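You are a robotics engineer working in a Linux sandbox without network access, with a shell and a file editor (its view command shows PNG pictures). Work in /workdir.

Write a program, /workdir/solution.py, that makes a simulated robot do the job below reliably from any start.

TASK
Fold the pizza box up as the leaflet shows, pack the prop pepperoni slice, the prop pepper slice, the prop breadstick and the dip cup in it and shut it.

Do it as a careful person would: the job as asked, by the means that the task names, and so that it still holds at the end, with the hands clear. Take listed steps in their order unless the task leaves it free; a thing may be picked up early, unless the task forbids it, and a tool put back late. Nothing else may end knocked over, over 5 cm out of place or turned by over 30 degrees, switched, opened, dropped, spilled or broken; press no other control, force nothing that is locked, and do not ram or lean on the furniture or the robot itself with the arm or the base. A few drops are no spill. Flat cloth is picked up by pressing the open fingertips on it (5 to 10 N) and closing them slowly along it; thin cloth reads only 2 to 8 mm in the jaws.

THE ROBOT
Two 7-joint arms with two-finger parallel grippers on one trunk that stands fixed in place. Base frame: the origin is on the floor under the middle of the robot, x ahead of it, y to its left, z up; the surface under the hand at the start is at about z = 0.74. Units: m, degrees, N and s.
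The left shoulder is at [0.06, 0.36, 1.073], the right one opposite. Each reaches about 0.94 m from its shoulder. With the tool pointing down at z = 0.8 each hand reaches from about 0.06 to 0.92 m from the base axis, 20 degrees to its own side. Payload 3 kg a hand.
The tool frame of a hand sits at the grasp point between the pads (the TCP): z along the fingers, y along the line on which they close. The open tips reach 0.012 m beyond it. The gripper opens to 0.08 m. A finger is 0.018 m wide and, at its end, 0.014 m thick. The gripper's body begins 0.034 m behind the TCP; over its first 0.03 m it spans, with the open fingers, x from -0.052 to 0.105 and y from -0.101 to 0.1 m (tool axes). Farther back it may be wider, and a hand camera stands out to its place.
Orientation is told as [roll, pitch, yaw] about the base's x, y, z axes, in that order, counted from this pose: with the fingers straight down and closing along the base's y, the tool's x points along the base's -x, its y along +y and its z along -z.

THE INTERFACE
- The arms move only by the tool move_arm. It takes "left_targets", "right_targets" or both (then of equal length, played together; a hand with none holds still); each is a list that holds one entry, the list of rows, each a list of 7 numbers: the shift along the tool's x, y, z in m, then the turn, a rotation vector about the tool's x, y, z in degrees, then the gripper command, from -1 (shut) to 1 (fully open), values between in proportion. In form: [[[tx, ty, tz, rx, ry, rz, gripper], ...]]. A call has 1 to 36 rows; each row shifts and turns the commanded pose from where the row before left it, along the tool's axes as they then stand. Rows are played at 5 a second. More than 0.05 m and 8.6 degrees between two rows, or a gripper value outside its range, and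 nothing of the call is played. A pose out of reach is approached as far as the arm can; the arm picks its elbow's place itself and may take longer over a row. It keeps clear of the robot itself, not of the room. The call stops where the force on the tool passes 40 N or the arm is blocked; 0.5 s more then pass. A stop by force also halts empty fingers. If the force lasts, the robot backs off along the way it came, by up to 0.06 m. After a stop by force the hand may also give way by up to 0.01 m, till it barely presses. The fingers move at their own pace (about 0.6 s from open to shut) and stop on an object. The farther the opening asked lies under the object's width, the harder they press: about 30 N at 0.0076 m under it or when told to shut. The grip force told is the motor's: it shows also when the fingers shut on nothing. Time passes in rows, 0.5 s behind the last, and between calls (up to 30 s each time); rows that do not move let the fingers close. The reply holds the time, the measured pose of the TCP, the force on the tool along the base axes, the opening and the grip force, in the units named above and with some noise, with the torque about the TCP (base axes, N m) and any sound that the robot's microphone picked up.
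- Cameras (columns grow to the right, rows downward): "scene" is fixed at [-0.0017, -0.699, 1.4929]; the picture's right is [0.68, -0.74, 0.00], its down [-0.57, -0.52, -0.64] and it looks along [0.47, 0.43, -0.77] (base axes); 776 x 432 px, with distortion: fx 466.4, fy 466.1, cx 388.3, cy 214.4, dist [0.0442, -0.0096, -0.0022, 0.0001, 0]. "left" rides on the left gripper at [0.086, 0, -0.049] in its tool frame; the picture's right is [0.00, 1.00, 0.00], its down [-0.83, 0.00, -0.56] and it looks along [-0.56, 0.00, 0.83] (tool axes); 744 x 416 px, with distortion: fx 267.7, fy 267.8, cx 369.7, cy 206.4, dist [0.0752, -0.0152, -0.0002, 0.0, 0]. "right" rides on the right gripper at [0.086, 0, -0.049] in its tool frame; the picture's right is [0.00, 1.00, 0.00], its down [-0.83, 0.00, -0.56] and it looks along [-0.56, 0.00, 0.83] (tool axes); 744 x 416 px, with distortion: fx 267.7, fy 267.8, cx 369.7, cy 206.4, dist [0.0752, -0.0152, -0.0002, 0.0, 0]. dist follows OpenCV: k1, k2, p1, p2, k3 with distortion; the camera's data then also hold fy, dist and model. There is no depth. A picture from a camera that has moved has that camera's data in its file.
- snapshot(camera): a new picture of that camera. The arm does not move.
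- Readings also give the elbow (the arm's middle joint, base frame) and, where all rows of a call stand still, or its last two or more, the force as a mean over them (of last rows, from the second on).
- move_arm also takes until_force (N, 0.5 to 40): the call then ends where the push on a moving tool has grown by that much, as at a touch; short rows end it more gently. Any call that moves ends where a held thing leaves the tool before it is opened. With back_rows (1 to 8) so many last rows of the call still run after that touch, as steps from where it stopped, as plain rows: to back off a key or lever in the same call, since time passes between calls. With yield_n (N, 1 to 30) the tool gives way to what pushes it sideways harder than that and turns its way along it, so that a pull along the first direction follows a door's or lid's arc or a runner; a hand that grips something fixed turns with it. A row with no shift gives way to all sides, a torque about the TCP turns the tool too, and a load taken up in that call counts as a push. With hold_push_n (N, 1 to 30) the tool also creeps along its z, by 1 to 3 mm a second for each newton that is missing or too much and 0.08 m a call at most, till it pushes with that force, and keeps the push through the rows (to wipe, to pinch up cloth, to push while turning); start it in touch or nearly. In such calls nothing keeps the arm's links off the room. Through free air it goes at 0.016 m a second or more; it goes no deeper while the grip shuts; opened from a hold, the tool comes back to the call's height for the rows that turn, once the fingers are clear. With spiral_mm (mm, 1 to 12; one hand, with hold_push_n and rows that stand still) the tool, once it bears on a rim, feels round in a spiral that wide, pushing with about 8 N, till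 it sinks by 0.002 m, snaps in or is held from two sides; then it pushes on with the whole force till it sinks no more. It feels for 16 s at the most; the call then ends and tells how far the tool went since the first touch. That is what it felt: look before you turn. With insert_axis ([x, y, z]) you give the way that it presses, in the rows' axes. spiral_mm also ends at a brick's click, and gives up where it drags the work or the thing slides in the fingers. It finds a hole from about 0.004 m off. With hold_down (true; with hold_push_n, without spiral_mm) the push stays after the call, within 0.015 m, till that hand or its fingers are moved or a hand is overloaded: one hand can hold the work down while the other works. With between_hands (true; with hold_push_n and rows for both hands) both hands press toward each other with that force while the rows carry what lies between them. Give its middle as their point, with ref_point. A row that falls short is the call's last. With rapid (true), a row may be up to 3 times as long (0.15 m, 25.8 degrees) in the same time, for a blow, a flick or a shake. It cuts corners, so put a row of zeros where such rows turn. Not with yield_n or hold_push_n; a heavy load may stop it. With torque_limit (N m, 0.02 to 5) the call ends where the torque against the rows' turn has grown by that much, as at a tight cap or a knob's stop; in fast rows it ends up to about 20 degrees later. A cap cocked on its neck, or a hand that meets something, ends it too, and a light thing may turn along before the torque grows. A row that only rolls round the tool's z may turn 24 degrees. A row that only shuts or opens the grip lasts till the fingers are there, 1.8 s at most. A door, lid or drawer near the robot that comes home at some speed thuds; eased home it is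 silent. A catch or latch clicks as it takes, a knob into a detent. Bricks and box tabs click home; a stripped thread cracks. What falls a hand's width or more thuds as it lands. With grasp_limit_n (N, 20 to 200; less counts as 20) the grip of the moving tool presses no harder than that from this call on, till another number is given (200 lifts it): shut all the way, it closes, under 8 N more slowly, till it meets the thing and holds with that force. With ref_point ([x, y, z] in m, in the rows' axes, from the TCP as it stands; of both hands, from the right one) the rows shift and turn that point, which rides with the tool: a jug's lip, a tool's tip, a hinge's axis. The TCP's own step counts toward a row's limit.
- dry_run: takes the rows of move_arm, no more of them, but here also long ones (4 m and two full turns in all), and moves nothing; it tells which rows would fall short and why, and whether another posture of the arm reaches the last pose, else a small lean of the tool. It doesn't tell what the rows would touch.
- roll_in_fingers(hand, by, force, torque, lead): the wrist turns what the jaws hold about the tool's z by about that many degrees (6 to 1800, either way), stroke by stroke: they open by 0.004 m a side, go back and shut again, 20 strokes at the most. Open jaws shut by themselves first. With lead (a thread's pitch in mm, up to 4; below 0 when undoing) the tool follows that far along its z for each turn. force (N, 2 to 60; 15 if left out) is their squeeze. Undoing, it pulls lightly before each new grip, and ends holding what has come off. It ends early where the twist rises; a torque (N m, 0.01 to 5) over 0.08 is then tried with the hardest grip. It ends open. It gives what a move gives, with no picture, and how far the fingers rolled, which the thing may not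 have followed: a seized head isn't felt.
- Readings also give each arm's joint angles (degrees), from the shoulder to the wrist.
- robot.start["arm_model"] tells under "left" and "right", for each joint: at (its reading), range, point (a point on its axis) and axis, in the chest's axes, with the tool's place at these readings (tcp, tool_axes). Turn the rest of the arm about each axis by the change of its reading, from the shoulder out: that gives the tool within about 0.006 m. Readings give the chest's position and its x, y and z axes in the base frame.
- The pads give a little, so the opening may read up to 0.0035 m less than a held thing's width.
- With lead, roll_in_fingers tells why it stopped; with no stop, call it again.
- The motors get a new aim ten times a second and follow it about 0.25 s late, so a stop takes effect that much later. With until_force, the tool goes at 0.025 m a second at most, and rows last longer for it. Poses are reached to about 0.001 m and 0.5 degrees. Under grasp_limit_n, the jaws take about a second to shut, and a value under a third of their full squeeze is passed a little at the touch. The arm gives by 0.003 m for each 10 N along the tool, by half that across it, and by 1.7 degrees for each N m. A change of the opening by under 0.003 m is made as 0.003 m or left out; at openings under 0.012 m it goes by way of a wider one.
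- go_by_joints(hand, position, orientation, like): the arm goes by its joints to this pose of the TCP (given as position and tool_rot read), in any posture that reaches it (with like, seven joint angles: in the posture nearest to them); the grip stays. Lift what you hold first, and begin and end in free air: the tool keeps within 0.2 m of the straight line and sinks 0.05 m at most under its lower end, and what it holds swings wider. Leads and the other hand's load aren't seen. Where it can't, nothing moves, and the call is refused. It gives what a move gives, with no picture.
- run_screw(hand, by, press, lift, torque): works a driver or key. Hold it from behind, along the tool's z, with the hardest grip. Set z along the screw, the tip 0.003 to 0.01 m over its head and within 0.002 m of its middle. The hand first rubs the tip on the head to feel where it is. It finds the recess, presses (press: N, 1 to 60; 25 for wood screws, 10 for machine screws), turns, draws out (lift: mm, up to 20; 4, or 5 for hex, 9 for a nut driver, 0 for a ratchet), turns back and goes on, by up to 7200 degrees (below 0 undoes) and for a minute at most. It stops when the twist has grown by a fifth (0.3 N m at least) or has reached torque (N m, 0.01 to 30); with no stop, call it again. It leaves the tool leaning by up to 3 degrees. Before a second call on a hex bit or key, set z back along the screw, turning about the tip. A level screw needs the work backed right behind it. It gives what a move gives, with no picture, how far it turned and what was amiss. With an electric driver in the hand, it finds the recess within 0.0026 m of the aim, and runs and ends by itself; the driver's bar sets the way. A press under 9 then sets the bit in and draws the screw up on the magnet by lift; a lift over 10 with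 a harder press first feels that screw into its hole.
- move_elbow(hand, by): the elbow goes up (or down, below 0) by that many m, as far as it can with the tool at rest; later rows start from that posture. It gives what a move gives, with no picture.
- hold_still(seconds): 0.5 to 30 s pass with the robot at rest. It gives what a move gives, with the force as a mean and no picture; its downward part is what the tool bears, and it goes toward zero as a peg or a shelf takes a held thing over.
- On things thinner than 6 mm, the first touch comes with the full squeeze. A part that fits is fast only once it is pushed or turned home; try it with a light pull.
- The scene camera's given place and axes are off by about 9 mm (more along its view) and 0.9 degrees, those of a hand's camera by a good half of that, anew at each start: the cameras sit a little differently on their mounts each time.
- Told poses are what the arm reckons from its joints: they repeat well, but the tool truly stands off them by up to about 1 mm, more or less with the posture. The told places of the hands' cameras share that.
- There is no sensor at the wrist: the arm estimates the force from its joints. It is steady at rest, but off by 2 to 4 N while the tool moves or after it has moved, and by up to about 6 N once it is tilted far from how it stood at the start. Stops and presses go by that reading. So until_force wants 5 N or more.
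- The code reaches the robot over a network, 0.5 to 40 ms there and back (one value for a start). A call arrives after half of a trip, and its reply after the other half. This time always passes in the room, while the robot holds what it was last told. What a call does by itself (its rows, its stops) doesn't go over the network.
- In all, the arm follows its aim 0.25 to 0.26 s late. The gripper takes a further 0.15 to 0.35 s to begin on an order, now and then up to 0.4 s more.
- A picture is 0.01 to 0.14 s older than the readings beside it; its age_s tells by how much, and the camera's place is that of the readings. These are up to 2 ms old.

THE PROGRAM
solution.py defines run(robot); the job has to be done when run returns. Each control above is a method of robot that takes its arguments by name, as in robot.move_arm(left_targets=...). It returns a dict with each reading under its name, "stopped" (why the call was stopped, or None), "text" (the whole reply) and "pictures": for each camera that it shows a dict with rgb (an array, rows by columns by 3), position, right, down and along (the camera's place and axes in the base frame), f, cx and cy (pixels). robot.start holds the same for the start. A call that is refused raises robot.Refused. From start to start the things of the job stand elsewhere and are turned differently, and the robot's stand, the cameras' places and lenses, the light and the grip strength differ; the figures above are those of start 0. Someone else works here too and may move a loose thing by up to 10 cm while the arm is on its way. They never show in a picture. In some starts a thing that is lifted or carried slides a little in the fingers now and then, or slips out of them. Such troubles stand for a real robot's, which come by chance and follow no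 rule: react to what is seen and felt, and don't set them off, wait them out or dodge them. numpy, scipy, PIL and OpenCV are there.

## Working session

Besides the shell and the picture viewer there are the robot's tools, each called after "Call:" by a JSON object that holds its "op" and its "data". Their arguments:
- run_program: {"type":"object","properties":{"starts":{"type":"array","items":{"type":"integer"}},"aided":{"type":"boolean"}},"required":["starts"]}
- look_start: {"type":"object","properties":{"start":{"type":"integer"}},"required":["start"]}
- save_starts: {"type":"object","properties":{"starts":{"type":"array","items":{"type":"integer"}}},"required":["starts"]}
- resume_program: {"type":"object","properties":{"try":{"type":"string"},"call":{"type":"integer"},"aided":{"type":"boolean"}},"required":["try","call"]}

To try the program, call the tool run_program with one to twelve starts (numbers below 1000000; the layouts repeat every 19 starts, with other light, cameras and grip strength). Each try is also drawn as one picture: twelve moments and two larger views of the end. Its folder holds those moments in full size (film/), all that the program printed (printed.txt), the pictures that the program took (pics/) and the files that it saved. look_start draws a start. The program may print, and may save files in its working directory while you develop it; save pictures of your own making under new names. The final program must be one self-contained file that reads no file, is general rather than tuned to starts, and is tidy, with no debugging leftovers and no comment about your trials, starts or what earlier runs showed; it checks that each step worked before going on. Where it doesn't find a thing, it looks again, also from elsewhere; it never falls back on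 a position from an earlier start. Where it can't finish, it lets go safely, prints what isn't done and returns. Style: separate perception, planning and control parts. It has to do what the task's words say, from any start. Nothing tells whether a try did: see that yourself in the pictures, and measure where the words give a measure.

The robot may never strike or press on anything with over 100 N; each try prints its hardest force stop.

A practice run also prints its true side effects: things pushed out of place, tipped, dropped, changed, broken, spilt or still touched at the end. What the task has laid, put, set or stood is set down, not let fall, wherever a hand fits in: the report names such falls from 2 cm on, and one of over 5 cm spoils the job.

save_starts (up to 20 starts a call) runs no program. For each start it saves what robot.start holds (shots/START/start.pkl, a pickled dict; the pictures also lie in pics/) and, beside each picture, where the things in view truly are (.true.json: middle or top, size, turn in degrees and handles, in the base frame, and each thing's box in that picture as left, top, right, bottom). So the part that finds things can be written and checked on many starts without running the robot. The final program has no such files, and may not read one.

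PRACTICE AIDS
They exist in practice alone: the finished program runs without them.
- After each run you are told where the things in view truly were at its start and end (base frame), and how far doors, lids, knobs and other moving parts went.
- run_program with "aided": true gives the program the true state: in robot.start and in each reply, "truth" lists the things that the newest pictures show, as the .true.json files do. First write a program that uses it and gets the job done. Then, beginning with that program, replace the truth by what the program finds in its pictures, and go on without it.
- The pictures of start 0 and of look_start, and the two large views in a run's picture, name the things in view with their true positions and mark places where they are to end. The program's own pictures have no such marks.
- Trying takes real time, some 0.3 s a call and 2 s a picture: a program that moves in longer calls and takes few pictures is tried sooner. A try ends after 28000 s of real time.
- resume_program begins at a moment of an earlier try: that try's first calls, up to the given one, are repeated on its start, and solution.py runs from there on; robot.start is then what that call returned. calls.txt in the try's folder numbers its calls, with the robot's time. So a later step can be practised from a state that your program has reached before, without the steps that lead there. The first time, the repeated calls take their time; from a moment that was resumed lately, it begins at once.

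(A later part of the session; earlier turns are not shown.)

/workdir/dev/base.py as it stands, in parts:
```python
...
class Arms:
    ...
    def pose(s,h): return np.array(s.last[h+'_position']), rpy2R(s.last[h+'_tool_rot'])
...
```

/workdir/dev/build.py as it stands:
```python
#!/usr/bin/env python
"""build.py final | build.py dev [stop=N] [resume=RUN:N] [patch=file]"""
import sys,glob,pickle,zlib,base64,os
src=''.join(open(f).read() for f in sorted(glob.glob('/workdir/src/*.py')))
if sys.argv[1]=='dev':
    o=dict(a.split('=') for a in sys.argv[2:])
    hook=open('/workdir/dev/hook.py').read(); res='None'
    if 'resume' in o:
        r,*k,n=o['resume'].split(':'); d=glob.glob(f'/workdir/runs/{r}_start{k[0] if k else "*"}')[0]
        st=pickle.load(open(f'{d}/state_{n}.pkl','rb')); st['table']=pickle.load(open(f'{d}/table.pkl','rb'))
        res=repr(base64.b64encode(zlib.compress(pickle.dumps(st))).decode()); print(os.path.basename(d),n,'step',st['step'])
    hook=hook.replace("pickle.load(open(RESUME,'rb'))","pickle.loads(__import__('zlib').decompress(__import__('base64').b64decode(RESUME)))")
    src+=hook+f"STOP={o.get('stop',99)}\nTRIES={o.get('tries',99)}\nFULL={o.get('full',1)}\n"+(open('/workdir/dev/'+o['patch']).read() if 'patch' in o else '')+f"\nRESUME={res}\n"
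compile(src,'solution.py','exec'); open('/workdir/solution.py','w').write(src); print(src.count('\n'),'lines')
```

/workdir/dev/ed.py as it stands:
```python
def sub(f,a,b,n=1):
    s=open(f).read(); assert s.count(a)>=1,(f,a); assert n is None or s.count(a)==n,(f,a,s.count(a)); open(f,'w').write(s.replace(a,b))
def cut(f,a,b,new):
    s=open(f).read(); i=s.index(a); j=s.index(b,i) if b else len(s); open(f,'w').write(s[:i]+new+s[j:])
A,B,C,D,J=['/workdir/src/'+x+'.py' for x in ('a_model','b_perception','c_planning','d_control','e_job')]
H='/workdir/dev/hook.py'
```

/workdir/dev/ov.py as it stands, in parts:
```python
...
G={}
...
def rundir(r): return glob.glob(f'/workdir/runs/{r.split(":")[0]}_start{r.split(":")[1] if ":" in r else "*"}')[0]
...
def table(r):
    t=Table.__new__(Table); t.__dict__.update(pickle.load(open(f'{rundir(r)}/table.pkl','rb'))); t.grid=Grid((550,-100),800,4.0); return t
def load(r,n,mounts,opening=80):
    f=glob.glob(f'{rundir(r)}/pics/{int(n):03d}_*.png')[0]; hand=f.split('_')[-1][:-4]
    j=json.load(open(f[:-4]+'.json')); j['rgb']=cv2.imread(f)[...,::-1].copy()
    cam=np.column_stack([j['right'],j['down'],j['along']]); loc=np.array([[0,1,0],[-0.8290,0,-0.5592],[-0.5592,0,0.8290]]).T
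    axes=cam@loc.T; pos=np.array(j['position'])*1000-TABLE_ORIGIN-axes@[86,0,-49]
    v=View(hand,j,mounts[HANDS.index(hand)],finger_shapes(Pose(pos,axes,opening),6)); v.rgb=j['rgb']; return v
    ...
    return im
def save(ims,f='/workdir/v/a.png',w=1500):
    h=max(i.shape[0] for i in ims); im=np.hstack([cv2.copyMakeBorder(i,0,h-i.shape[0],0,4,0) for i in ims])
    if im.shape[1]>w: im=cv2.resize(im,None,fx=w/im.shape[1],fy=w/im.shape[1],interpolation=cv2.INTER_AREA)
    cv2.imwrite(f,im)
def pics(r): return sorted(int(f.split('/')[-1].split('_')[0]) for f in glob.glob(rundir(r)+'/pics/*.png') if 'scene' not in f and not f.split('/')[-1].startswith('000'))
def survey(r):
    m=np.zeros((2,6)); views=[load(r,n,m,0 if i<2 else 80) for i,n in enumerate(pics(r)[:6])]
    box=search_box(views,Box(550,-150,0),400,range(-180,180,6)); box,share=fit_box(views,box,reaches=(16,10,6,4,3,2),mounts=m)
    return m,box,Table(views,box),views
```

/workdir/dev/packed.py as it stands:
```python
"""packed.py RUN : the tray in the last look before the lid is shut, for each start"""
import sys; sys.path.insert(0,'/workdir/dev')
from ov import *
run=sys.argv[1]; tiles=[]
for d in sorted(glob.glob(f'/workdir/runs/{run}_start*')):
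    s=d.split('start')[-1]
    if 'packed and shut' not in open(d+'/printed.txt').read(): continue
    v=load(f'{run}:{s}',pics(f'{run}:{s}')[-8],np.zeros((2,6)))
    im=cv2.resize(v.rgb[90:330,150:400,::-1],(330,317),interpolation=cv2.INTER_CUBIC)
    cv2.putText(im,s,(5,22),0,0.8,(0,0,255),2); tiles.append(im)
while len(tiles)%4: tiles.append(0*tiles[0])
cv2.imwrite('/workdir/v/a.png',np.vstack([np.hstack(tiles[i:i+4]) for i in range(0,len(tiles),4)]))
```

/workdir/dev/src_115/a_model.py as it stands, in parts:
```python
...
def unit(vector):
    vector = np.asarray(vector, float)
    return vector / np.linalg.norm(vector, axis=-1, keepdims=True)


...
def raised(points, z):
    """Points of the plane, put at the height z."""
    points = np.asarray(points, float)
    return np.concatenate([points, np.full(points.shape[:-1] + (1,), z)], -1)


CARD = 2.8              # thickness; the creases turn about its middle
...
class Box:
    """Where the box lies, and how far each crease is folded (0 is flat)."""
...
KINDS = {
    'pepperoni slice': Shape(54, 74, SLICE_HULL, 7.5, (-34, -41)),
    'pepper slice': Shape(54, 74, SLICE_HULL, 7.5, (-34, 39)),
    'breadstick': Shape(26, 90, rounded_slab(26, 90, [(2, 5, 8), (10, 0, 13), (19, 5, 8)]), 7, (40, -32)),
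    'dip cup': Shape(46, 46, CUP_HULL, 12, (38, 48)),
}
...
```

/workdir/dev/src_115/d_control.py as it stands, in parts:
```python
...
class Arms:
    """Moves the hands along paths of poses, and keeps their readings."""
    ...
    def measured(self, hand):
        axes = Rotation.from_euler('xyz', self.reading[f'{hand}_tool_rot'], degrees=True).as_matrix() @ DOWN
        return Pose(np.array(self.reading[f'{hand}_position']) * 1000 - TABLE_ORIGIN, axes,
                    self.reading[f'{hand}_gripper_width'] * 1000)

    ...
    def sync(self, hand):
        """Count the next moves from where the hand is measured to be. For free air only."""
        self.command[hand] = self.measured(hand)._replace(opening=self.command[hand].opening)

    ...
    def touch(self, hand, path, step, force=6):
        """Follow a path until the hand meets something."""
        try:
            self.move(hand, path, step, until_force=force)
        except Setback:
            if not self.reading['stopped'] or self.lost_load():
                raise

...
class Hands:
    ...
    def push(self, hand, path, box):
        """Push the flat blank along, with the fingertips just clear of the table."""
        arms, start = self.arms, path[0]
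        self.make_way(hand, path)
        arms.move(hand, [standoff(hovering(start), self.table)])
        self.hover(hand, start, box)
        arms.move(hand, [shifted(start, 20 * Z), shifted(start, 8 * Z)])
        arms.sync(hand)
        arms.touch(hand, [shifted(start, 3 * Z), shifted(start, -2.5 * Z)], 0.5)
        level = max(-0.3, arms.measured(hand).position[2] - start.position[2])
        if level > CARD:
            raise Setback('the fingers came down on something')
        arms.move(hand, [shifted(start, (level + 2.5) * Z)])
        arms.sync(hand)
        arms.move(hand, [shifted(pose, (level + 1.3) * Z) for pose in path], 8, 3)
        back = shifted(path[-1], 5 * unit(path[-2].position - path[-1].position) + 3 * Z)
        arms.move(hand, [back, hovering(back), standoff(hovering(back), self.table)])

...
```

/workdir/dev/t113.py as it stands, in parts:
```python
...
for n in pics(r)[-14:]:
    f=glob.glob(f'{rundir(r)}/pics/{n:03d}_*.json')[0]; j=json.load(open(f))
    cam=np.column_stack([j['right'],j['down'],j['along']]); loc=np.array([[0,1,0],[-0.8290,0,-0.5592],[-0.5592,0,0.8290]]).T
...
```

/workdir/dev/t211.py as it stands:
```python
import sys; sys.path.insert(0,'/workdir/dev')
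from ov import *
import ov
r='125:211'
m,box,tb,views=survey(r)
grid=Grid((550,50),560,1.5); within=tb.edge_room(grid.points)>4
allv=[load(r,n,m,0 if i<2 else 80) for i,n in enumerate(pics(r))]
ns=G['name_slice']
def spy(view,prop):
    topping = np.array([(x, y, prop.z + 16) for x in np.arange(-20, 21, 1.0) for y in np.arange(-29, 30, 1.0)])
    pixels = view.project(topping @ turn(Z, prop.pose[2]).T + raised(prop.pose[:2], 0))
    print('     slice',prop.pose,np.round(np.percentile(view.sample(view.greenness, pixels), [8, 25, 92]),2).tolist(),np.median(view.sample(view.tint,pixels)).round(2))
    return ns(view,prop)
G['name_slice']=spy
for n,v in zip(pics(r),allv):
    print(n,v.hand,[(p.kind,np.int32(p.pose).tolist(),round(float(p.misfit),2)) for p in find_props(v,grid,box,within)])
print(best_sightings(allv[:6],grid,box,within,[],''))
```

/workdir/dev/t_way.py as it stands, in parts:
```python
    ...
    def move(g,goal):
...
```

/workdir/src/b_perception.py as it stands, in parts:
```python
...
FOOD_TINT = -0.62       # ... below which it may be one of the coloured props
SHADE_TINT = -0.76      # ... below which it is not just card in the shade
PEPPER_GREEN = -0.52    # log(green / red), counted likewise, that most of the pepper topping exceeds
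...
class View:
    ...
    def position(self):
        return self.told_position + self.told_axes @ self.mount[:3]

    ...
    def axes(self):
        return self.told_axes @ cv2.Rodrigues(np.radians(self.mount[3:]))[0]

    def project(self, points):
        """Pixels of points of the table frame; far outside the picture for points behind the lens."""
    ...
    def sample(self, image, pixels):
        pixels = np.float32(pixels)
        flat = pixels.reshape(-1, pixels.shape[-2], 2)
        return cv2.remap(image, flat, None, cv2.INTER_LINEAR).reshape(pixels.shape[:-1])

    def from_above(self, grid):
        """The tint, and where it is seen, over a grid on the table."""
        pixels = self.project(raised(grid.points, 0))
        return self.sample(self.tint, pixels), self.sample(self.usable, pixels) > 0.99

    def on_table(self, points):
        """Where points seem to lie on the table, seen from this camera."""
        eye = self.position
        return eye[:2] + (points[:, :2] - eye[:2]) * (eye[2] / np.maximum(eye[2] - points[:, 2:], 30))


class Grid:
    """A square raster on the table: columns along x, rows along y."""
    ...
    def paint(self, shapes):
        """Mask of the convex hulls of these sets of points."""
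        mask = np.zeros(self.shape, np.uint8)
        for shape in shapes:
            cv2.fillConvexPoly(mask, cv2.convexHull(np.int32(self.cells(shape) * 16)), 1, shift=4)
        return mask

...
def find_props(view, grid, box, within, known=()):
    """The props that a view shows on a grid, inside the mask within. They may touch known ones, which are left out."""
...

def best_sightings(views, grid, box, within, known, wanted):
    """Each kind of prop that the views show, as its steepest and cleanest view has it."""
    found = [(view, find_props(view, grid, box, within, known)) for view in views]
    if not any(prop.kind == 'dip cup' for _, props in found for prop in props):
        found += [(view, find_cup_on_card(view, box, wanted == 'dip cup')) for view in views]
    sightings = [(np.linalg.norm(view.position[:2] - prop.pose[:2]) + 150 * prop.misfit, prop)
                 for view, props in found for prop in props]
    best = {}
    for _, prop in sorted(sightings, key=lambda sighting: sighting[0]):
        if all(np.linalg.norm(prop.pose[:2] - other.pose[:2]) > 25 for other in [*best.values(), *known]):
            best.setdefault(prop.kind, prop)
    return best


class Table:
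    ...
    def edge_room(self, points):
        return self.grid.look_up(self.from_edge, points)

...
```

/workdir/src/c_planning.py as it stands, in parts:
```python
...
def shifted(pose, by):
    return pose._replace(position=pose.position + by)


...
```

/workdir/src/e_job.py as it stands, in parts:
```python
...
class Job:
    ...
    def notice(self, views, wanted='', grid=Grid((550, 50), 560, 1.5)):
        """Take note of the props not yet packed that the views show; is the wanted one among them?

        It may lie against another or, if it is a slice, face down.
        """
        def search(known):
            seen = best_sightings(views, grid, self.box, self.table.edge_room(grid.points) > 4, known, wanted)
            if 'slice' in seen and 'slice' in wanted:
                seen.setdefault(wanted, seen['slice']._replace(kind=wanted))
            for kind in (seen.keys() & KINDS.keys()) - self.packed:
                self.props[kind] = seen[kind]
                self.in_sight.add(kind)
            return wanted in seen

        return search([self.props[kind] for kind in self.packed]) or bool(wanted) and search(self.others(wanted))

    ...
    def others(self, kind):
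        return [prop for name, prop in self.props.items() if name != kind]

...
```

```bash
cd /workdir && cat > dev/p_stop.py <<'E'
def run(robot):
    arms=Arms(robot)
    def show():
        r=arms.reading; print(arms.measured('right').position,np.array(r['right_tool_rot']),np.array(r['right_force']),np.array(r['right_joint angles']),np.array(r['right_elbow'])*1000,r['stopped'])
    show(); p=arms.command['right']
    way=unit((np.array([342.5,-63.2,0])-p.position)*[1,1,0]); p=shifted(p,-1.2*Z)
    for k in range(1,14):
        try: arms.move('right',[shifted(p,8*k*way)],8.1,3)
        except Setback: pass
        show()
E
python dev/build.py dev full=0 patch=p_stop.py
```

```text
2199 lines
```

Call:
{"op": "resume_program", "data": {"try": "118_start198", "call": 88, "aided": true}}

```text
start 198: the program ran to its end; ended at 155 s after 13 calls; force stops 1, the hardest at 40 N; side effects: none; picture: runs/126_start198/film.png
truly, at the start (base frame, m): pizza box middle [0.645, -0.125, 0.741], turned -146.0 degrees; prop pepperoni slice middle [0.64, 0.156, 0.751], turned -128.0 degrees; pizza box inside top [0.646, -0.127, 0.743], turned -146.0 degrees; prop pepper slice middle [0.849, 0.175, 0.751], turned -16.0 degrees; prop breadstick middle [0.827, 0.062, 0.751], turned -27.0 degrees; dip cup middle [0.76, 0.222, 0.753], turned -15.0 degrees; pizza box right side middle [0.548, -0.19, 0.741], turned to 0.0 degrees (shut 90.0, open 0.0); pizza box right back ear middle [0.616, -0.292, 0.741], turned to 0.0 degrees (shut 90.0, open 0.0); pizza box back wall middle [0.713, -0.227, 0.741], turned to -0.0 degrees (shut 90.0, open 0.0); pizza box right front ear middle [0.48, -0.089, 0.741], turned to -0.0 degrees (shut 90.0, open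 0.0); pizza box front wall middle [0.577, -0.024, 0.741], turned to -0.0 degrees (shut 90.0, open 0.0); pizza box wall top middle [0.561, 0.0, 0.741], turned to 0.0 degrees (shut 90.0, open 0.0); pizza box left side middle [0.743, -0.06, 0.741], turned to 0.0 degrees (shut 90.0, open 0.0); pizza box inner wall middle [0.546, 0.024, 0.741], turned to 0.0 degrees (shut 90.0, open 0.0); pizza box left back ear middle [0.81, -0.162, 0.741], turned to 0.0 degrees (shut 90.0, open 0.0); pizza box left front ear middle [0.675, 0.041, 0.741], turned to -0.0 degrees (shut 90.0, open 0.0)
truly, at the end (base frame, m): pizza box middle [0.526, -0.078, 0.742], turned -180.0 degrees; prop pepperoni slice middle [0.674, 0.155, 0.751], turned -173.0 degrees; pizza box inside top [0.526, -0.08, 0.743], turned -180.0 degrees; prop pepper slice middle [0.849, 0.175, 0.751], turned -16.0 degrees; prop breadstick middle [0.827, 0.062, 0.751], turned -27.0 degrees; dip cup middle [0.76, 0.222, 0.753], turned -15.0 degrees; pizza box right side middle [0.409, -0.078, 0.742], turned to -0.0 degrees (shut 90.0, open 0.0); pizza box right front ear middle [0.409, 0.044, 0.742], turned to 0.0 degrees (shut 90.0, open 0.0); pizza box right back ear middle [0.409, -0.2, 0.742], turned to 0.0 degrees (shut 90.0, open 0.0); pizza box front wall middle [0.526, 0.044, 0.742], turned to 0.0 degrees (shut 90.0, open 0.0); pizza box wall top middle [0.526, 0.073, 0.742], turned to 0.0 degrees (shut 90.0, open 0.0); pizza box back wall middle [0.526, -0.201, 0.742], turned to 0.0 degrees (shut 90.0, open 0.0); pizza box inner wall middle [0.526, 0.101, 0.742], turned to -0.0 degrees (shut 90.0, open 0.0); pizza box left side middle [0.644, -0.078, 0.742], turned to 0.0 degrees (shut 90.0, open 0.0);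 pizza box right lid wing middle [0.419, -0.321, 0.742], turned to 0.0 degrees (shut 90.0, open 0.0); pizza box left front ear middle [0.643, 0.044, 0.742], turned to 0.0 degrees (shut 90.0, open 0.0)
truly, parts that move: pizza box right side turns from 90 (shut) to 0 (open) degrees: 0 at the start, -0.2 to 0 on the way, -0 at the end; pizza box right back ear turns from 90 (shut) to 0 (open) degrees: 0 at the start, 0 to 0 on the way, 0 at the end; pizza box back wall turns from 90 (shut) to 0 (open) degrees: -0 at the start, -0.1 to -0 on the way, 0 at the end; pizza box right front ear turns from 90 (shut) to 0 (open) degrees: -0 at the start, -0 to -0 on the way, 0 at the end; pizza box front wall turns from 90 (shut) to 0 (open) degrees: -0 at the start, -0 to -0 on the way, 0 at the end; pizza box wall top turns from 90 (shut) to 0 (open) degrees: 0 at the start, 0 to 0 on the way, 0 at the end; pizza box left side turns from 90 (shut) to 0 (open) degrees: 0 at the start, -0.1 to 0 on the way, 0 at the end; pizza box inner wall turns from 90 (shut) to 0 (open) degrees: 0 at the start, 0 to 0 on the way, -0 at the end
[277.2 -92.6  13.7] [-0.1 -0.2  9. ] [-1.4  0.2 -2.5] [ 41.3  19.4   0.8 159.9 -37.1   0.8  70.1] [ 196.1 -239.2 1344.2] None
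[284.7 -88.7  12.8] [0.2 0.2 9.1] [-2.6  0.6  0.3] [ 37.8  20.1   3.7 158.7 -36.    1.6  68.2] [ 203.9 -242.1 1340.9] None
[291.2 -85.8  12.5] [0.2 0.3 9. ] [-2.3 -1.   2.1] [ 36.2  20.5   5.1 157.6 -35.2   2.6  67.2] [ 207.  -242.9 1339.8] None
[299.1 -82.8  12.7] [0.2 0.3 9. ] [-2.3 -0.1  1.4] [ 34.7  20.9   6.3 156.5 -34.6   3.4  66. ] [ 210.9 -245.  1339. ] None
[306.3 -79.9  12.4] [0.2 0.3 9. ] [-2.4 -0.7  0.3] [ 33.2  21.3   7.4 155.4 -33.9   4.3  65. ] [ 214.  -246.2 1338. ] None
[313.8 -76.5  12.8] [0.2 0.3 9. ] [-3.8 -2.1  1.3] [ 32.   21.8   8.4 154.2 -33.2   5.1  63.9] [ 217. -247. 1336.] None
[321.1 -72.4  12.9] [0.2 0.3 9. ] [-1.9 -2.2  0.5] [ 30.9  22.3   9.4 153.  -32.5   6.1  62.9] [ 220.9 -248.  1334. ] None
[327.6 -70.1  12.4] [0.2 0.3 9. ] [-2.3 -0.3  0.9] [ 30.1  22.8   9.9 151.9 -32.    6.7  62.1] [ 223.8 -248.9 1333.2] stopped in row 1 (right hand): the force on the tool passed its limit at 40 N (the readings are from after the stop); the commanded pose is now the measured one
[335.5 -66.   12.4] [-0.1 -0.1  9. ] [-1.9 -0.8  0.4] [ 30.3  23.3   9.7 150.6 -32.    7.5  62. ] [ 225.  -246.9 1331. ] None
[342.4 -62.9  12.5] [-0.1 -0.2  9. ] [-1.9 -1.4 -0.2] [ 29.7  23.8  10.2 149.5 -31.5   8.2  61.2] [ 228.  -247.  1328.9] None
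[350.  -59.   12.6] [-0.1 -0.2  9. ] [-2.8 -2.   1. ] [ 28.8  24.3  10.9 148.1 -30.8   9.1  60.2] [ 230.8 -248.  1327.1] None
[357.8 -56.7  12.6] [-0.1 -0.1  9. ] [-3.  -1.1  0.9] [ 27.9  24.9  11.5 146.9 -30.2   9.9  59.3] [ 234.8 -249.  1325.9] None
[364.6 -52.5  12.7] [-0.1 -0.2  9. ] [-3.5 -0.2  1.7] [ 27.4  25.5  12.  145.6 -29.8  10.7  58.6] [ 237.  -249.1 1324.1] None
[371.9 -50.4  12.8] [-0.1 -0.2  9. ] [-3.3  0.4  0.3] [ 26.7  26.   12.4 144.4 -29.3  11.5  57.8] [ 240.  -248.9 1322. ] None
```

```bash
cd /workdir && sed -n 420,470p src/b_perception.py; grep -n "^TIP\|^CORNER\|^CARD" src/a_model.py; python - <<'E'
import sys; sys.path.insert(0,'/workdir/dev')
from ov import *
m,box,tb,views=survey('118:198')
for x in range(280,380,8): print(x,tb.edge_room(np.array([x,-66.,0])))
v=load('118:198',89,m,13); im=v.rgb[...,::-1].copy()
for p in ([277,-92.6,0],[337,-66,0],[351,-61,0]): cv2.circle(im,tuple(np.int32(v.project(np.array(p,float)))),3,(0,0,255),-1)
cv2.imwrite('/workdir/v/a.png',im)
E
```

```text
class Table:
    """The table top as a map: how far each place is from its edge and from things that stay on it."""

    def __init__(self, views, box):
        self.grid = grid = Grid((550, -100), 800, 4.0)
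        tints, usable = map(np.array, zip(*[view.from_above(grid) for view in views]))
        seen, bare = usable.sum(0), (usable & (tints > TABLE_TINT)).sum(0)
        top = cv2.morphologyEx(np.uint8(2 * bare > np.maximum(seen, 2)), cv2.MORPH_OPEN, np.ones((3, 3), np.uint8))
        contours = cv2.findContours(top, cv2.RETR_EXTERNAL, cv2.CHAIN_APPROX_SIMPLE)[0]
        corners = grid.places(cv2.boxPoints(cv2.minAreaRect(max(contours, key=cv2.contourArea))))
        self.from_edge = grid.distance(1 - grid.paint([corners]))
        blank = grid.grown(grid.paint(box.corners()), 12)
        covered = np.uint8((self.from_edge > 12) & (seen > 0) & (bare == 0) & (blank == 0))
        self.fixed = cv2.morphologyEx(covered, cv2.MORPH_OPEN, np.ones((23, 23), np.uint8))
        self.from_fixed = grid.distance(self.fixed)

    def edge_room(self, points):
        return self.grid.look_up(self.from_edge, points)

    def fixed_room(self, points):
        """Distance of points from the leaflet, which stands like a tent and leans away from the robot."""
        return self.grid.look_up(self.from_fixed, points - 0.3 * points[..., 2:] * X)
71:CARD = 2.8              # thickness; the creases turn about its middle
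212:TIP = 12.0              # the fingertips beyond the TCP
214:CORNER = 4.0            # radius of its corners
280 0.0
288 0.0
296 0.0
304 0.0
312 0.0
320 0.0
328 0.0
336 8.0
344 16.0
352 24.0
360 32.0
368 40.0
376 48.0
```

View /workdir/v/a.png

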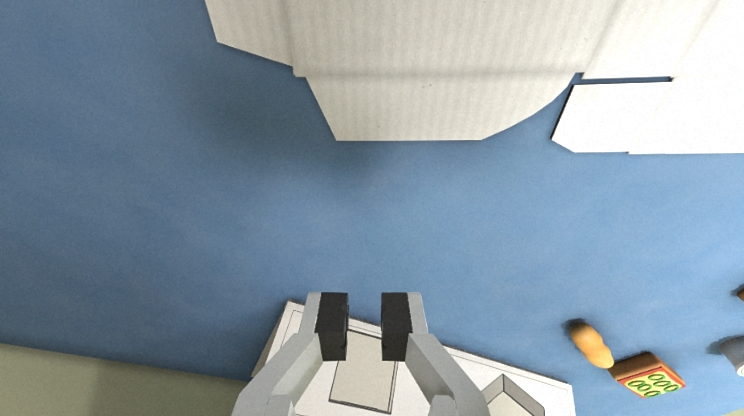

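```bash
cd /workdir && python - <<'E'
import sys; sys.path.insert(0,'/workdir/dev')
from ed import *
sub(D,'''        arms.sync(hand)
        arms.touch(hand, [shifted(start, 3 * Z), shifted(start, -2.5 * Z)], 0.5)
        level = max(-0.3, arms.measured(hand).position[2] - start.position[2])
        if level > CARD:
''','''        arms.sync(hand)
        arms.touch(hand, [shifted(start, 3 * Z), shifted(start, -2.5 * Z)], 0.5)
        lowest = -0.3 if self.table.edge_room(start.position) > 4 else 0.7     # from outside, clear the table's edge
        level = max(lowest, arms.measured(hand).position[2] - start.position[2])
        if level > CARD:
''')
sub(B,'''    """Each kind of prop that the views show, as its steepest and cleanest view has it."""
''','''    """Each kind of prop that the views show, as its steepest and cleanest view has it.

    A slice that has no name in that view, where glare may hide its topping, can get one from another.
    """
''')
sub(B,'''        if all(np.linalg.norm(prop.pose[:2] - other.pose[:2]) > 25 for other in [*best.values(), *known]):
            best.setdefault(prop.kind, prop)
    return best
''','''        if is_apart(prop, [other for other in [*best.values(), *known] if other.kind in KINDS]):
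            best.setdefault(prop.kind, prop)
    return best
''')
sub(B,'''def best_sightings(''','''def is_apart(prop, others):
    return all(np.linalg.norm(prop.pose[:2] - other.pose[:2]) > 25 for other in others)


def best_sightings(''')
sub(J,'''            if 'slice' in seen and 'slice' in wanted:
''','''            if 'slice' in seen and 'slice' in wanted and is_apart(seen['slice'], self.others(wanted)):
''')
sub(J,'''        It may lie against another or, if it is a slice, face down.
''','''        It may lie against another or, if it is a slice, show no topping.
''')
E
python dev/t211.py 2>&1 | tail -1; python dev/lint.py; grep -n "^KINDS" -A6 src/a_model.py
sed -i 's/p=shifted(p,-1.2\*Z)/p=shifted(p,-0.2*Z)/' dev/p_stop.py
python - <<'E'
s=open('/workdir/dev/p_stop.py').read()
a=s.index("    for k in range")
s=s[:a]+'''    try: arms.move('right',[p,shifted(p,130*way)],8.1,3)
    except Setback: pass
    show()
'''
open('/workdir/dev/p_stop.py','w').write(s)
E
python dev/build.py dev full=0 patch=p_stop.py
```

```text
{'dip cup': Prop(kind='dip cup', pose=array([473.4, 229.4,  94.1]), misfit=np.float64(0.6849774820369152), z=np.float64(0.0), tumbled=None), 'breadstick': Prop(kind='breadstick', pose=array([699. , 344.6, 119.2]), misfit=np.float64(0.6145162168641308), z=np.float64(0.0), tumbled=None), 'slice': Prop(kind='slice', pose=array([633.2, 194.7,  91.1]), misfit=np.float64(0.699098136005185), z=np.float64(0.0), tumbled=None), 'pepperoni slice': Prop(kind='pepperoni slice', pose=array([860.7, 254.6,   2.8]), misfit=np.float64(0.6690352310936603), z=np.float64(0.0), tumbled=None), 'pepper slice': Prop(kind='pepper slice', pose=array([633.7, 195.5,  90.9]), misfit=np.float64(1.2259431431103183), z=np.float64(0.0), tumbled=None)}
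unused def run
undefined set()
182:KINDS = {
183-    'pepperoni slice': Shape(54, 74, SLICE_HULL, 7.5, (-34, -41)),
184-    'pepper slice': Shape(54, 74, SLICE_HULL, 7.5, (-34, 39)),
185-    'breadstick': Shape(26, 90, rounded_slab(26, 90, [(2, 5, 8), (10, 0, 13), (19, 5, 8)]), 7, (40, -32)),
186-    'dip cup': Shape(46, 46, CUP_HULL, 12, (38, 48)),
187-}
188-TUMBLED_CUP = {
2206 lines
```

Call:
{"op": "resume_program", "data": {"try": "118_start198", "call": 88, "aided": true}}

```text
start 198: the program ran to its end; ended at 150 s after 1 calls; force stops 0; side effects: none; picture: runs/127_start198/film.png
truly, at the start (base frame, m): pizza box middle [0.645, -0.125, 0.741], turned -146.0 degrees; prop pepperoni slice middle [0.64, 0.156, 0.751], turned -128.0 degrees; pizza box inside top [0.646, -0.127, 0.743], turned -146.0 degrees; prop pepper slice middle [0.849, 0.175, 0.751], turned -16.0 degrees; prop breadstick middle [0.827, 0.062, 0.751], turned -27.0 degrees; dip cup middle [0.76, 0.222, 0.753], turned -15.0 degrees; pizza box right side middle [0.548, -0.19, 0.741], turned to 0.0 degrees (shut 90.0, open 0.0); pizza box right back ear middle [0.616, -0.292, 0.741], turned to 0.0 degrees (shut 90.0, open 0.0); pizza box back wall middle [0.713, -0.227, 0.741], turned to -0.0 degrees (shut 90.0, open 0.0); pizza box right front ear middle [0.48, -0.089, 0.741], turned to -0.0 degrees (shut 90.0, open 0.0); pizza box front wall middle [0.577, -0.024, 0.741], turned to -0.0 degrees (shut 90.0, open 0.0); pizza box wall top middle [0.561, 0.0, 0.741], turned to 0.0 degrees (shut 90.0, open 0.0); pizza box left side middle [0.743, -0.06, 0.741], turned to 0.0 degrees (shut 90.0, open 0.0); pizza box inner wall middle [0.546, 0.024, 0.741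], turned to 0.0 degrees (shut 90.0, open 0.0); pizza box left back ear middle [0.81, -0.162, 0.741], turned to 0.0 degrees (shut 90.0, open 0.0); pizza box left front ear middle [0.675, 0.041, 0.741], turned to -0.0 degrees (shut 90.0, open 0.0)
truly, at the end (base frame, m): pizza box middle [0.55, -0.078, 0.742], turned 177.0 degrees; prop pepperoni slice middle [0.674, 0.155, 0.751], turned -173.0 degrees; pizza box inside top [0.55, -0.08, 0.743], turned 177.0 degrees; prop pepper slice middle [0.849, 0.175, 0.751], turned -16.0 degrees; prop breadstick middle [0.827, 0.062, 0.751], turned -27.0 degrees; dip cup middle [0.76, 0.222, 0.753], turned -15.0 degrees; pizza box right side middle [0.433, -0.073, 0.742], turned to -0.0 degrees (shut 90.0, open 0.0); pizza box right front ear middle [0.439, 0.05, 0.742], turned to 0.1 degrees (shut 90.0, open 0.0); pizza box right back ear middle [0.427, -0.194, 0.742], turned to 0.0 degrees (shut 90.0, open 0.0); pizza box front wall middle [0.556, 0.044, 0.742], turned to 0.0 degrees (shut 90.0, open 0.0); pizza box wall top middle [0.557, 0.073, 0.742], turned to 0.0 degrees (shut 90.0, open 0.0); pizza box inner wall middle [0.559, 0.101, 0.742], turned to -0.0 degrees (shut 90.0, open 0.0); pizza box back wall middle [0.544, -0.201, 0.742], turned to -0.0 degrees (shut 90.0, open 0.0); pizza box left side middle [0.667, -0.084, 0.741], turned to 0.0 degrees (shut 90.0, open 0.0); pizza box right lid wing middle [0.431, -0.316, 0.742], turned to 0.0 degrees (shut 90.0, open 0.0); pizza box left front ear middle [0.673, 0.038, 0.742], turned to 0.0 degrees (shut 90.0, open 0.0)
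truly, parts that move: pizza box right side turns from 90 (shut) to 0 (open) degrees: 0 at the start, 0 to 0 on the way, -0 at the end; pizza box right back ear turns from 90 (shut) to 0 (open) degrees: 0 at the start, 0 to 0 on the way, 0 at the end; pizza box back wall turns from 90 (shut) to 0 (open) degrees: -0 at the start, -0 to -0 on the way, -0 at the end; pizza box right front ear turns from 90 (shut) to 0 (open) degrees: -0 at the start, -0 to 0.1 on the way, 0.1 at the end; pizza box front wall turns from 90 (shut) to 0 (open) degrees: -0 at the start, -0 to -0 on the way, 0 at the end; pizza box wall top turns from 90 (shut) to 0 (open) degrees: 0 at the start, 0 to 0 on the way, 0 at the end; pizza box left side turns from 90 (shut) to 0 (open) degrees: 0 at the start, 0 to 0 on the way, 0 at the end; pizza box inner wall turns from 90 (shut) to 0 (open) degrees: 0 at the start, 0 to 0 on the way, -0 at the end
[277.2 -92.6  13.7] [-0.1 -0.2  9. ] [-1.4  0.2 -2.5] [ 41.3  19.4   0.8 159.9 -37.1   0.8  70.1] [ 196.1 -239.2 1344.2] None
[396.4 -39.1  13.4] [0.2 0.3 9. ] [-1.9 -1.8  0.3] [ 24.   28.1  14.7 139.9 -27.2  14.4  54.5] [ 251.9 -252.1 1313.9] None
```

```bash
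cd /workdir && python dev/build.py dev full=0
```

```text
2197 lines
```

Call:
{"op": "run_program", "data": {"starts": [211,217], "aided": true}}

```text
start 211: the program ran to its end; ended at 932 s after 487 calls; force stops 0; side effects: none; picture: runs/128_start211/film.png
truly, at the start (base frame, m): pizza box middle [0.619, -0.096, 0.741], turned 175.0 degrees; prop pepperoni slice middle [0.863, 0.255, 0.751], turned -178.0 degrees; pizza box inside top [0.619, -0.098, 0.743], turned 175.0 degrees; prop pepper slice middle [0.635, 0.196, 0.751], turned -89.0 degrees; prop breadstick middle [0.702, 0.346, 0.751], turned 120.0 degrees; dip cup middle [0.475, 0.231, 0.753], turned 51.0 degrees; pizza box right side middle [0.502, -0.086, 0.741], turned to 0.0 degrees (shut 90.0, open 0.0); pizza box right back ear middle [0.493, -0.208, 0.741], turned to 0.0 degrees (shut 90.0, open 0.0); pizza box back wall middle [0.609, -0.218, 0.741], turned to -0.0 degrees (shut 90.0, open 0.0); pizza box right front ear middle [0.512, 0.036, 0.741], turned to -0.0 degrees (shut 90.0, open 0.0); pizza box front wall middle [0.629, 0.026, 0.741], turned to -0.0 degrees (shut 90.0, open 0.0); pizza box wall top middle [0.631, 0.055, 0.741], turned to -0.0 degrees (shut 90.0, open 0.0); pizza box left side middle [0.736, -0.105, 0.741], turned to 0.0 degrees (shut 90.0, open 0.0); pizza box inner wall middle [0.633, 0.083, 0.741], turned to 0.0 degrees (shut 90.0, open 0.0); pizza box left back ear middle [0.726, -0.227, 0.741], turned to 0.0 degrees (shut 90.0, open 0.0); pizza box right lid wing middle [0.493, -0.329, 0.741], turned to 0.0 degrees (shut 90.0, open 0.0)
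truly, at the end (base frame, m): pizza box middle [0.491, 0.094, 0.741], turned -179.0 degrees; pizza box wall top middle [0.489, 0.187, 0.793], turned to 84.0 degrees (shut 90.0, open 0.0); pizza box right front ear middle [0.427, 0.186, 0.767], turned to 89.6 degrees (shut 90.0, open 0.0); pizza box front wall middle [0.489, 0.191, 0.767], turned to 89.5 degrees (shut 90.0, open 0.0); pizza box inner wall middle [0.489, 0.183, 0.768], turned to 95.1 degrees (shut 90.0, open 0.0); pizza box lid flap middle [0.489, 0.179, 0.765], turned to 86.7 degrees (shut 90.0, open 0.0); pizza box lid middle [0.491, 0.088, 0.789], turned to 93.3 degrees (shut 90.0, open 0.0); pizza box right side middle [0.399, 0.092, 0.767], turned to 89.5 degrees (shut 90.0, open 0.0); pizza box right lid wing middle [0.405, 0.089, 0.769], turned to 94.1 degrees (shut 90.0, open 0.0); pizza box left side middle [0.583, 0.095, 0.767], turned to 89.5 degrees (shut 90.0, open 0.0); pizza box right back ear middle [0.429, -0.001, 0.767], turned to 89.7 degrees (shut 90.0, open 0.0); pizza box back wall middle [0.492, -0.003, 0.767], turned to 88.8 degrees (shut 90.0, open 0.0)
truly, parts that move: pizza box right side turns from 90 (shut) to 0 (open) degrees: 0 at the start, 0 to 142.7 on the way, 89.5 at the end; pizza box right back ear turns from 90 (shut) to 0 (open) degrees: 0 at the start, -18.1 to 150.7 on the way, 89.7 at the end; pizza box back wall turns from 90 (shut) to 0 (open) degrees: -0 at the start, -0.8 to 90.5 on the way, 88.8 at the end; pizza box right front ear turns from 90 (shut) to 0 (open) degrees: -0 at the start, -18.2 to 150.4 on the way, 89.6 at the end; pizza box front wall turns from 90 (shut) to 0 (open) degrees: -0 at the start, -0 to 91.2 on the way, 89.5 at the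 end; pizza box wall top turns from 90 (shut) to 0 (open) degrees: -0 at the start, -0 to 97.7 on the way, 84 at the end; pizza box left side turns from 90 (shut) to 0 (open) degrees: 0 at the start, 0 to 146.7 on the way, 89.5 at the end; pizza box inner wall turns from 90 (shut) to 0 (open) degrees: 0 at the start, 0 to 109.4 on the way, 95.1 at the end
ALL DONE
clicks 2 cpu 49 real 1240s

start 217: the program ran to its end; ended at 1018 s after 528 calls; force stops 0; side effects: none; picture: runs/128_start217/film.png
truly, at the start (base frame, m): pizza box middle [0.645, -0.125, 0.741], turned -146.0 degrees; prop pepperoni slice middle [0.64, 0.156, 0.751], turned -128.0 degrees; pizza box inside top [0.646, -0.127, 0.743], turned -146.0 degrees; prop pepper slice middle [0.849, 0.175, 0.751], turned -16.0 degrees; prop breadstick middle [0.827, 0.062, 0.751], turned -27.0 degrees; dip cup middle [0.76, 0.222, 0.753], turned -15.0 degrees; pizza box right back ear middle [0.616, -0.292, 0.741], turned to 0.0 degrees (shut 90.0, open 0.0); pizza box back wall middle [0.713, -0.227, 0.741], turned to -0.0 degrees (shut 90.0, open 0.0); pizza box right side middle [0.548, -0.19, 0.741], turned to 0.0 degrees (shut 90.0, open 0.0); pizza box right lid wing middle [0.691, -0.387, 0.741], turned to 0.0 degrees (shut 90.0, open 0.0); pizza box lid middle [0.778, -0.324, 0.741], turned to 0.0 degrees (shut 90.0, open 0.0); pizza box inner wall middle [0.546, 0.024, 0.741], turned to 0.0 degrees (shut 90.0, open 0.0); pizza box left back ear middle [0.81, -0.162, 0.741], turned to 0.0 degrees (shut 90.0, open 0.0); pizza box wall top middle [0.561, 0.0, 0.741], turned to 0.0 degrees (shut 90.0, open 0.0); pizza box right front ear middle [0.48, -0.089, 0.741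], turned to -0.0 degrees (shut 90.0, open 0.0); pizza box left side middle [0.743, -0.06, 0.741], turned to 0.0 degrees (shut 90.0, open 0.0)
truly, at the end (base frame, m): pizza box wall top middle [0.485, 0.186, 0.793], turned to 82.9 degrees (shut 90.0, open 0.0); pizza box right front ear middle [0.422, 0.183, 0.767], turned to 89.6 degrees (shut 90.0, open 0.0); pizza box front wall middle [0.485, 0.189, 0.767], turned to 89.5 degrees (shut 90.0, open 0.0); pizza box inner wall middle [0.485, 0.182, 0.768], turned to 96.2 degrees (shut 90.0, open 0.0); pizza box lid flap middle [0.485, 0.178, 0.765], turned to 87.0 degrees (shut 90.0, open 0.0); pizza box lid middle [0.489, 0.086, 0.789], turned to 93.0 degrees (shut 90.0, open 0.0); pizza box right lid wing middle [0.403, 0.086, 0.769], turned to 94.9 degrees (shut 90.0, open 0.0); pizza box right side middle [0.397, 0.089, 0.767], turned to 89.5 degrees (shut 90.0, open 0.0); pizza box left side middle [0.58, 0.096, 0.767], turned to 89.5 degrees (shut 90.0, open 0.0); pizza box right back ear middle [0.429, -0.004, 0.767], turned to 89.5 degrees (shut 90.0, open 0.0); pizza box back wall middle [0.492, -0.005, 0.767], turned to 89.0 degrees (shut 90.0, open 0.0)
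truly, parts that move: pizza box right back ear turns from 90 (shut) to 0 (open) degrees: 0 at the start, -17.9 to 149 on the way, 89.5 at the end; pizza box back wall turns from 90 (shut) to 0 (open) degrees: -0 at the start, -0.8 to 90.5 on the way, 89 at the end; pizza box right side turns from 90 (shut) to 0 (open) degrees: 0 at the start, -0.1 to 142.6 on the way, 89.5 at the end; pizza box right lid wing turns from 90 (shut) to 0 (open) degrees: 0 at the start, 0 to 159.2 on the way, 94.9 at the end; pizza box lid turns from 90 (shut) to 0 (open) degrees: 0 at the start, -1.6 to 93.1 on the way, 93 at the end; pizza box inner wall turns from 90 (shut) to 0 (open) degrees: 0 at the start, 0 to 108.3 on the way, 96.2 at the end; pizza box left back ear turns from 90 (shut) to 0 (open) degrees: 0 at the start, -27.9 to 148.6 on the way, 89.8 at the end; pizza box wall top turns from 90 (shut) to 0 (open) degrees: 0 at the start, 0 to 98.2 on the way, 82.9 at the end
ALL DONE
clicks 2 cpu 54 real 1322s
```

```bash
cd /workdir && cat > dev/t_glare.py <<'E'
import sys; sys.path.insert(0,'/workdir/dev')
from ov import *
from multiprocessing import Pool
G['SHADE_TINT']=0
far=Box(-2000,0,0)
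def one(r):
    out=[]
    for n in pics(r):
        f=glob.glob(f'{rundir(r)}/pics/{n:03d}_*.json')[0]; j=json.load(open(f))
        if 'left' not in f or j['position'][2]>0.99 or j['along'][2]>-0.7: continue
        v=load(r,n,np.zeros((2,6)))
        if np.sum((v.tint<-0.62)&(v.usable>0))<1500: continue
        c=v.position[:2]+v.axes[:2,2]*v.position[2]/-v.axes[2,2]*0.8
        grid=Grid(c,120,1.5)
        for p in find_props(v,grid,far,np.ones(grid.shape,bool)):
            if p.kind=='dip cup': continue
            t,u=v.from_above(grid); inside=grid.paint([v.on_table(p.hull)])>0
            red=v.sample(v.red,v.project(raised(grid.points,0)))
            out.append((round(float(np.median(t[inside])),2),round(float(np.percentile(t[inside],90)),2),int(np.median(red[inside])),p.kind,n,round(p.misfit,1)))
    return r,sorted(out)[::-1]
rs=[d.split('/')[-1].replace('_start',':') for p in ('117','118','125','128') for d in sorted(glob.glob(f'/workdir/runs/{p}_start*'))]
with Pool(2) as P: res=list(P.imap(one,rs))
res=[x for x in res if x[1]]
for r,o in sorted(res,key=lambda x:-x[1][0][0])[:14]: print(r,len(o),o[:2])
print(sum(len(o) for r,o in res), [(r,x) for r,o in res for x in o if x[3]=='slice'])
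E
time timeout 560 python dev/t_glare.py
```

```text
125:222 8 [(-0.95, -0.69, 164, 'pepper slice', 438, np.float64(0.6)), (-1.11, -0.75, 145, 'pepper slice', 29, np.float64(0.8))]
118:164 12 [(-0.96, -0.74, 199, 'pepper slice', 71, np.float64(0.5)), (-1.08, -0.76, 157, 'pepper slice', 510, np.float64(0.5))]
117:200 12 [(-0.97, -0.66, 203, 'pepper slice', 477, np.float64(0.6)), (-1.09, -0.82, 199, 'pepperoni slice', 458, np.float64(0.6))]
118:214 9 [(-0.99, -0.25, 186, 'pepper slice', 514, np.float64(1.5)), (-1.04, -0.27, 206, 'pepperoni slice', 457, np.float64(1.5))]
125:213 8 [(-0.99, -0.86, 193, 'pepperoni slice', 420, np.float64(0.7)), (-1.04, -0.74, 189, 'pepper slice', 438, np.float64(0.6))]
117:204 13 [(-1.0, -0.66, 174, 'pepperoni slice', 56, np.float64(1.1)), (-1.01, -0.64, 178, 'pepper slice', 41, np.float64(1.1))]
125:219 12 [(-1.01, -0.7, 191, 'pepper slice', 485, np.float64(0.6)), (-1.08, -0.9, 190, 'pepperoni slice', 466, np.float64(0.7))]
128:211 10 [(-1.02, -0.8, 215, 'pepper slice', 452, np.float64(0.5)), (-1.08, -0.88, 196, 'pepper slice', 41, np.float64(0.6))]
117:196 11 [(-1.03, -0.86, 209, 'pepper slice', 205, np.float64(0.5)), (-1.14, -0.87, 161, 'pepper slice', 526, np.float64(0.7))]
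125:215 6 [(-1.06, -0.82, 216, 'pepper slice', 158, np.float64(1.2)), (-1.13, -0.83, 179, 'pepper slice', 486, np.float64(1.5))]
117:206 10 [(-1.08, -0.78, 183, 'pepper slice', 506, np.float64(0.6)), (-1.15, -0.91, 198, 'pepper slice', 43, np.float64(0.4))]
118:198 15 [(-1.08, -0.73, 168, 'pepper slice', 214, np.float64(0.6)), (-1.09, -0.73, 162, 'pepper slice', 566, np.float64(0.6))]
118:221 10 [(-1.08, -0.77, 142, 'pepper slice', 519, np.float64(0.4)), (-1.2, -0.96, 128, 'pepper slice', 57, np.float64(0.5))]
125:212 7 [(-1.09, -0.66, 200, 'pepper slice', 547, np.float64(1.2)), (-1.15, -0.17, 174, 'pepper slice', 549, np.float64(1.7))]
370 []
real	0m24.668s
user	0m40.566s
sys	0m1.774s
```

```bash
cd /workdir && cat > dev/t_surv.py <<'E'
import sys; sys.path.insert(0,'/workdir/dev')
from ov import *
from multiprocessing import Pool
def one(r):
    m,box,tb,views=survey(r); grid=Grid((550,50),560,1.5)
    s=best_sightings(views,grid,box,tb.edge_room(grid.points)>4,[],'')
    return r,int(r.split(':')[1])%19,{k:s[k].pose[:2] for k in s}
rs=[d.split('/')[-1].replace('_start',':') for p in ('117','118','125') for d in sorted(glob.glob(f'/workdir/runs/{p}_start*'))]
with Pool(2) as P: res=list(P.imap(one,rs))
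ref={}
for r,l,s in res:
    gap=max(np.linalg.norm(s[k]-ref.setdefault((l,k),s[k])) for k in s)
    if set(s)!=set(KINDS) or gap>8: print(r,list(s),round(gap,1))
print(len(res),'surveys')
E
time timeout 560 python dev/t_surv.py; python dev/packed.py 125
```

```text
118:207 ['pepperoni slice', 'pepper slice', 'dip cup'] 0.0
125:211 ['dip cup', 'breadstick', 'slice', 'pepperoni slice', 'pepper slice'] 6.7
125:212 ['pepperoni slice', 'dip cup', 'breadstick'] 2.0
36 surveys
real	0m58.783s
user	1m52.832s
sys	0m3.016s
```

View /workdir/v/a.png

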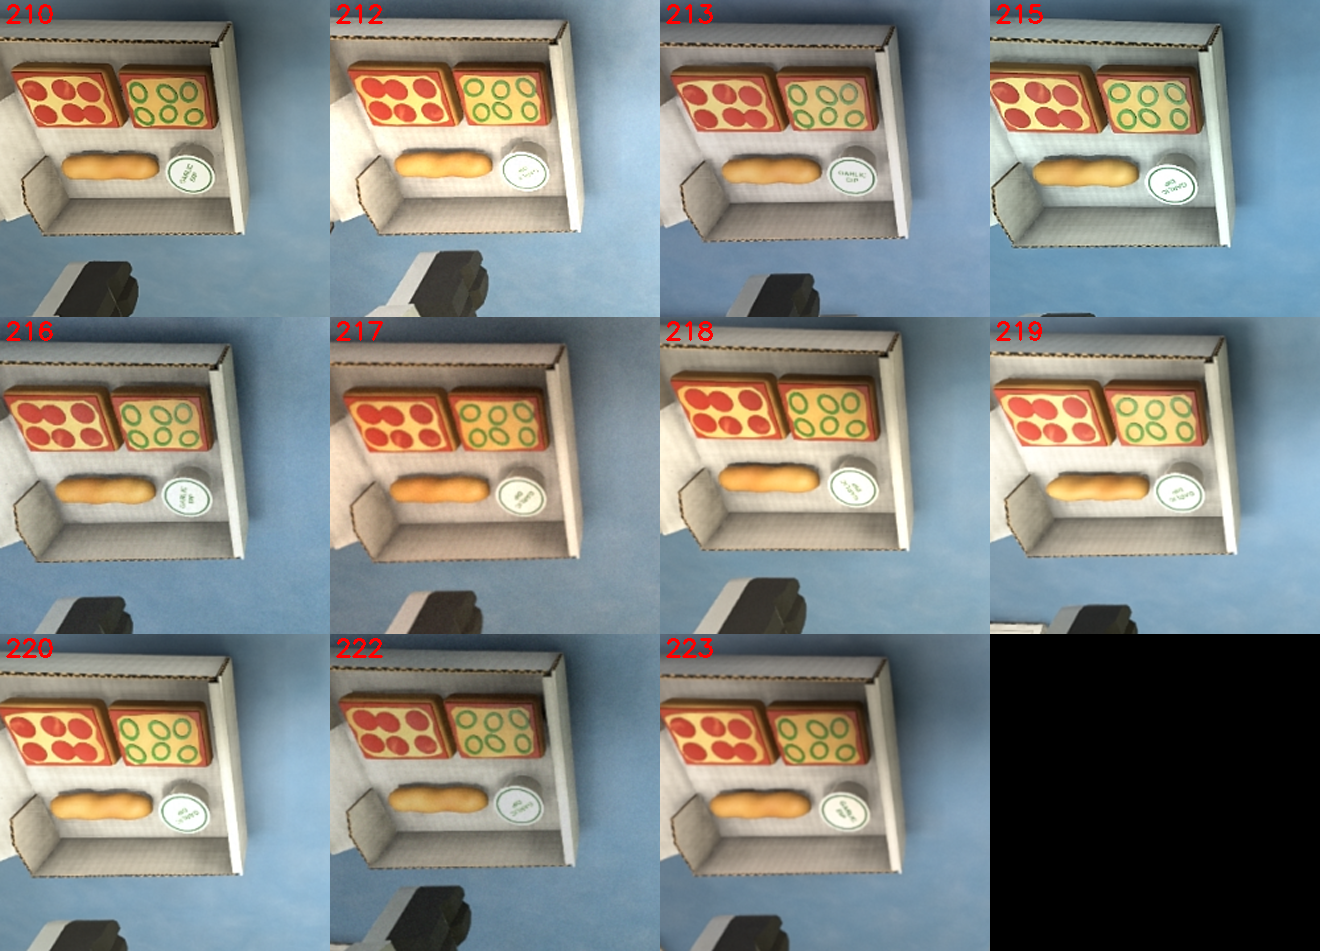

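```bash
cd /workdir && cat > dev/t212.py <<'E'
import sys; sys.path.insert(0,'/workdir/dev')
from ov import *
rows=[]
for r in ('118:207','125:212'):
    m,box,tb,views=survey(r); grid=Grid((550,50),560,1.5); within=tb.edge_room(grid.points)>4
    for st in (-0.76,0):
        G['SHADE_TINT']=st
        print(r,st,[[(p.kind[:9],round(float(p.misfit),1)) for p in find_props(v,grid,box,within)] for v in views])
    ims=[]
    for v in (views[0],views[2]):
        im=v.rgb[...,::-1].copy(); mk=np.uint8(v.tint<-0.62)
        cv2.drawContours(im,cv2.findContours(mk,cv2.RETR_LIST,cv2.CHAIN_APPROX_NONE)[0],-1,(255,0,255),1); ims.append(im)
    rows.append(np.hstack(ims))
cv2.imwrite('/workdir/v/a.png',np.vstack(rows))
E
python dev/t212.py
```

```text
118:207 -0.76 [[('dip cup', 1.3)], [('pepper sl', 1.6), ('pepperoni', 1.2)], [('pepper sl', 0.6), ('pepperoni', 0.7)], [], [], []]
118:207 0 [[('dip cup', 1.3)], [('pepper sl', 1.6), ('pepperoni', 1.2)], [('pepper sl', 0.6), ('pepperoni', 0.7)], [], [], []]
125:212 -0.76 [[('dip cup', 0.5)], [], [('breadstic', 0.7), ('pepperoni', 0.5)], [('dip cup', 1.3)], [('dip cup', 1.3)], []]
125:212 0 [[('dip cup', 0.5)], [], [('breadstic', 0.7), ('pepperoni', 0.5)], [('dip cup', 1.3)], [('dip cup', 1.3)], []]
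```

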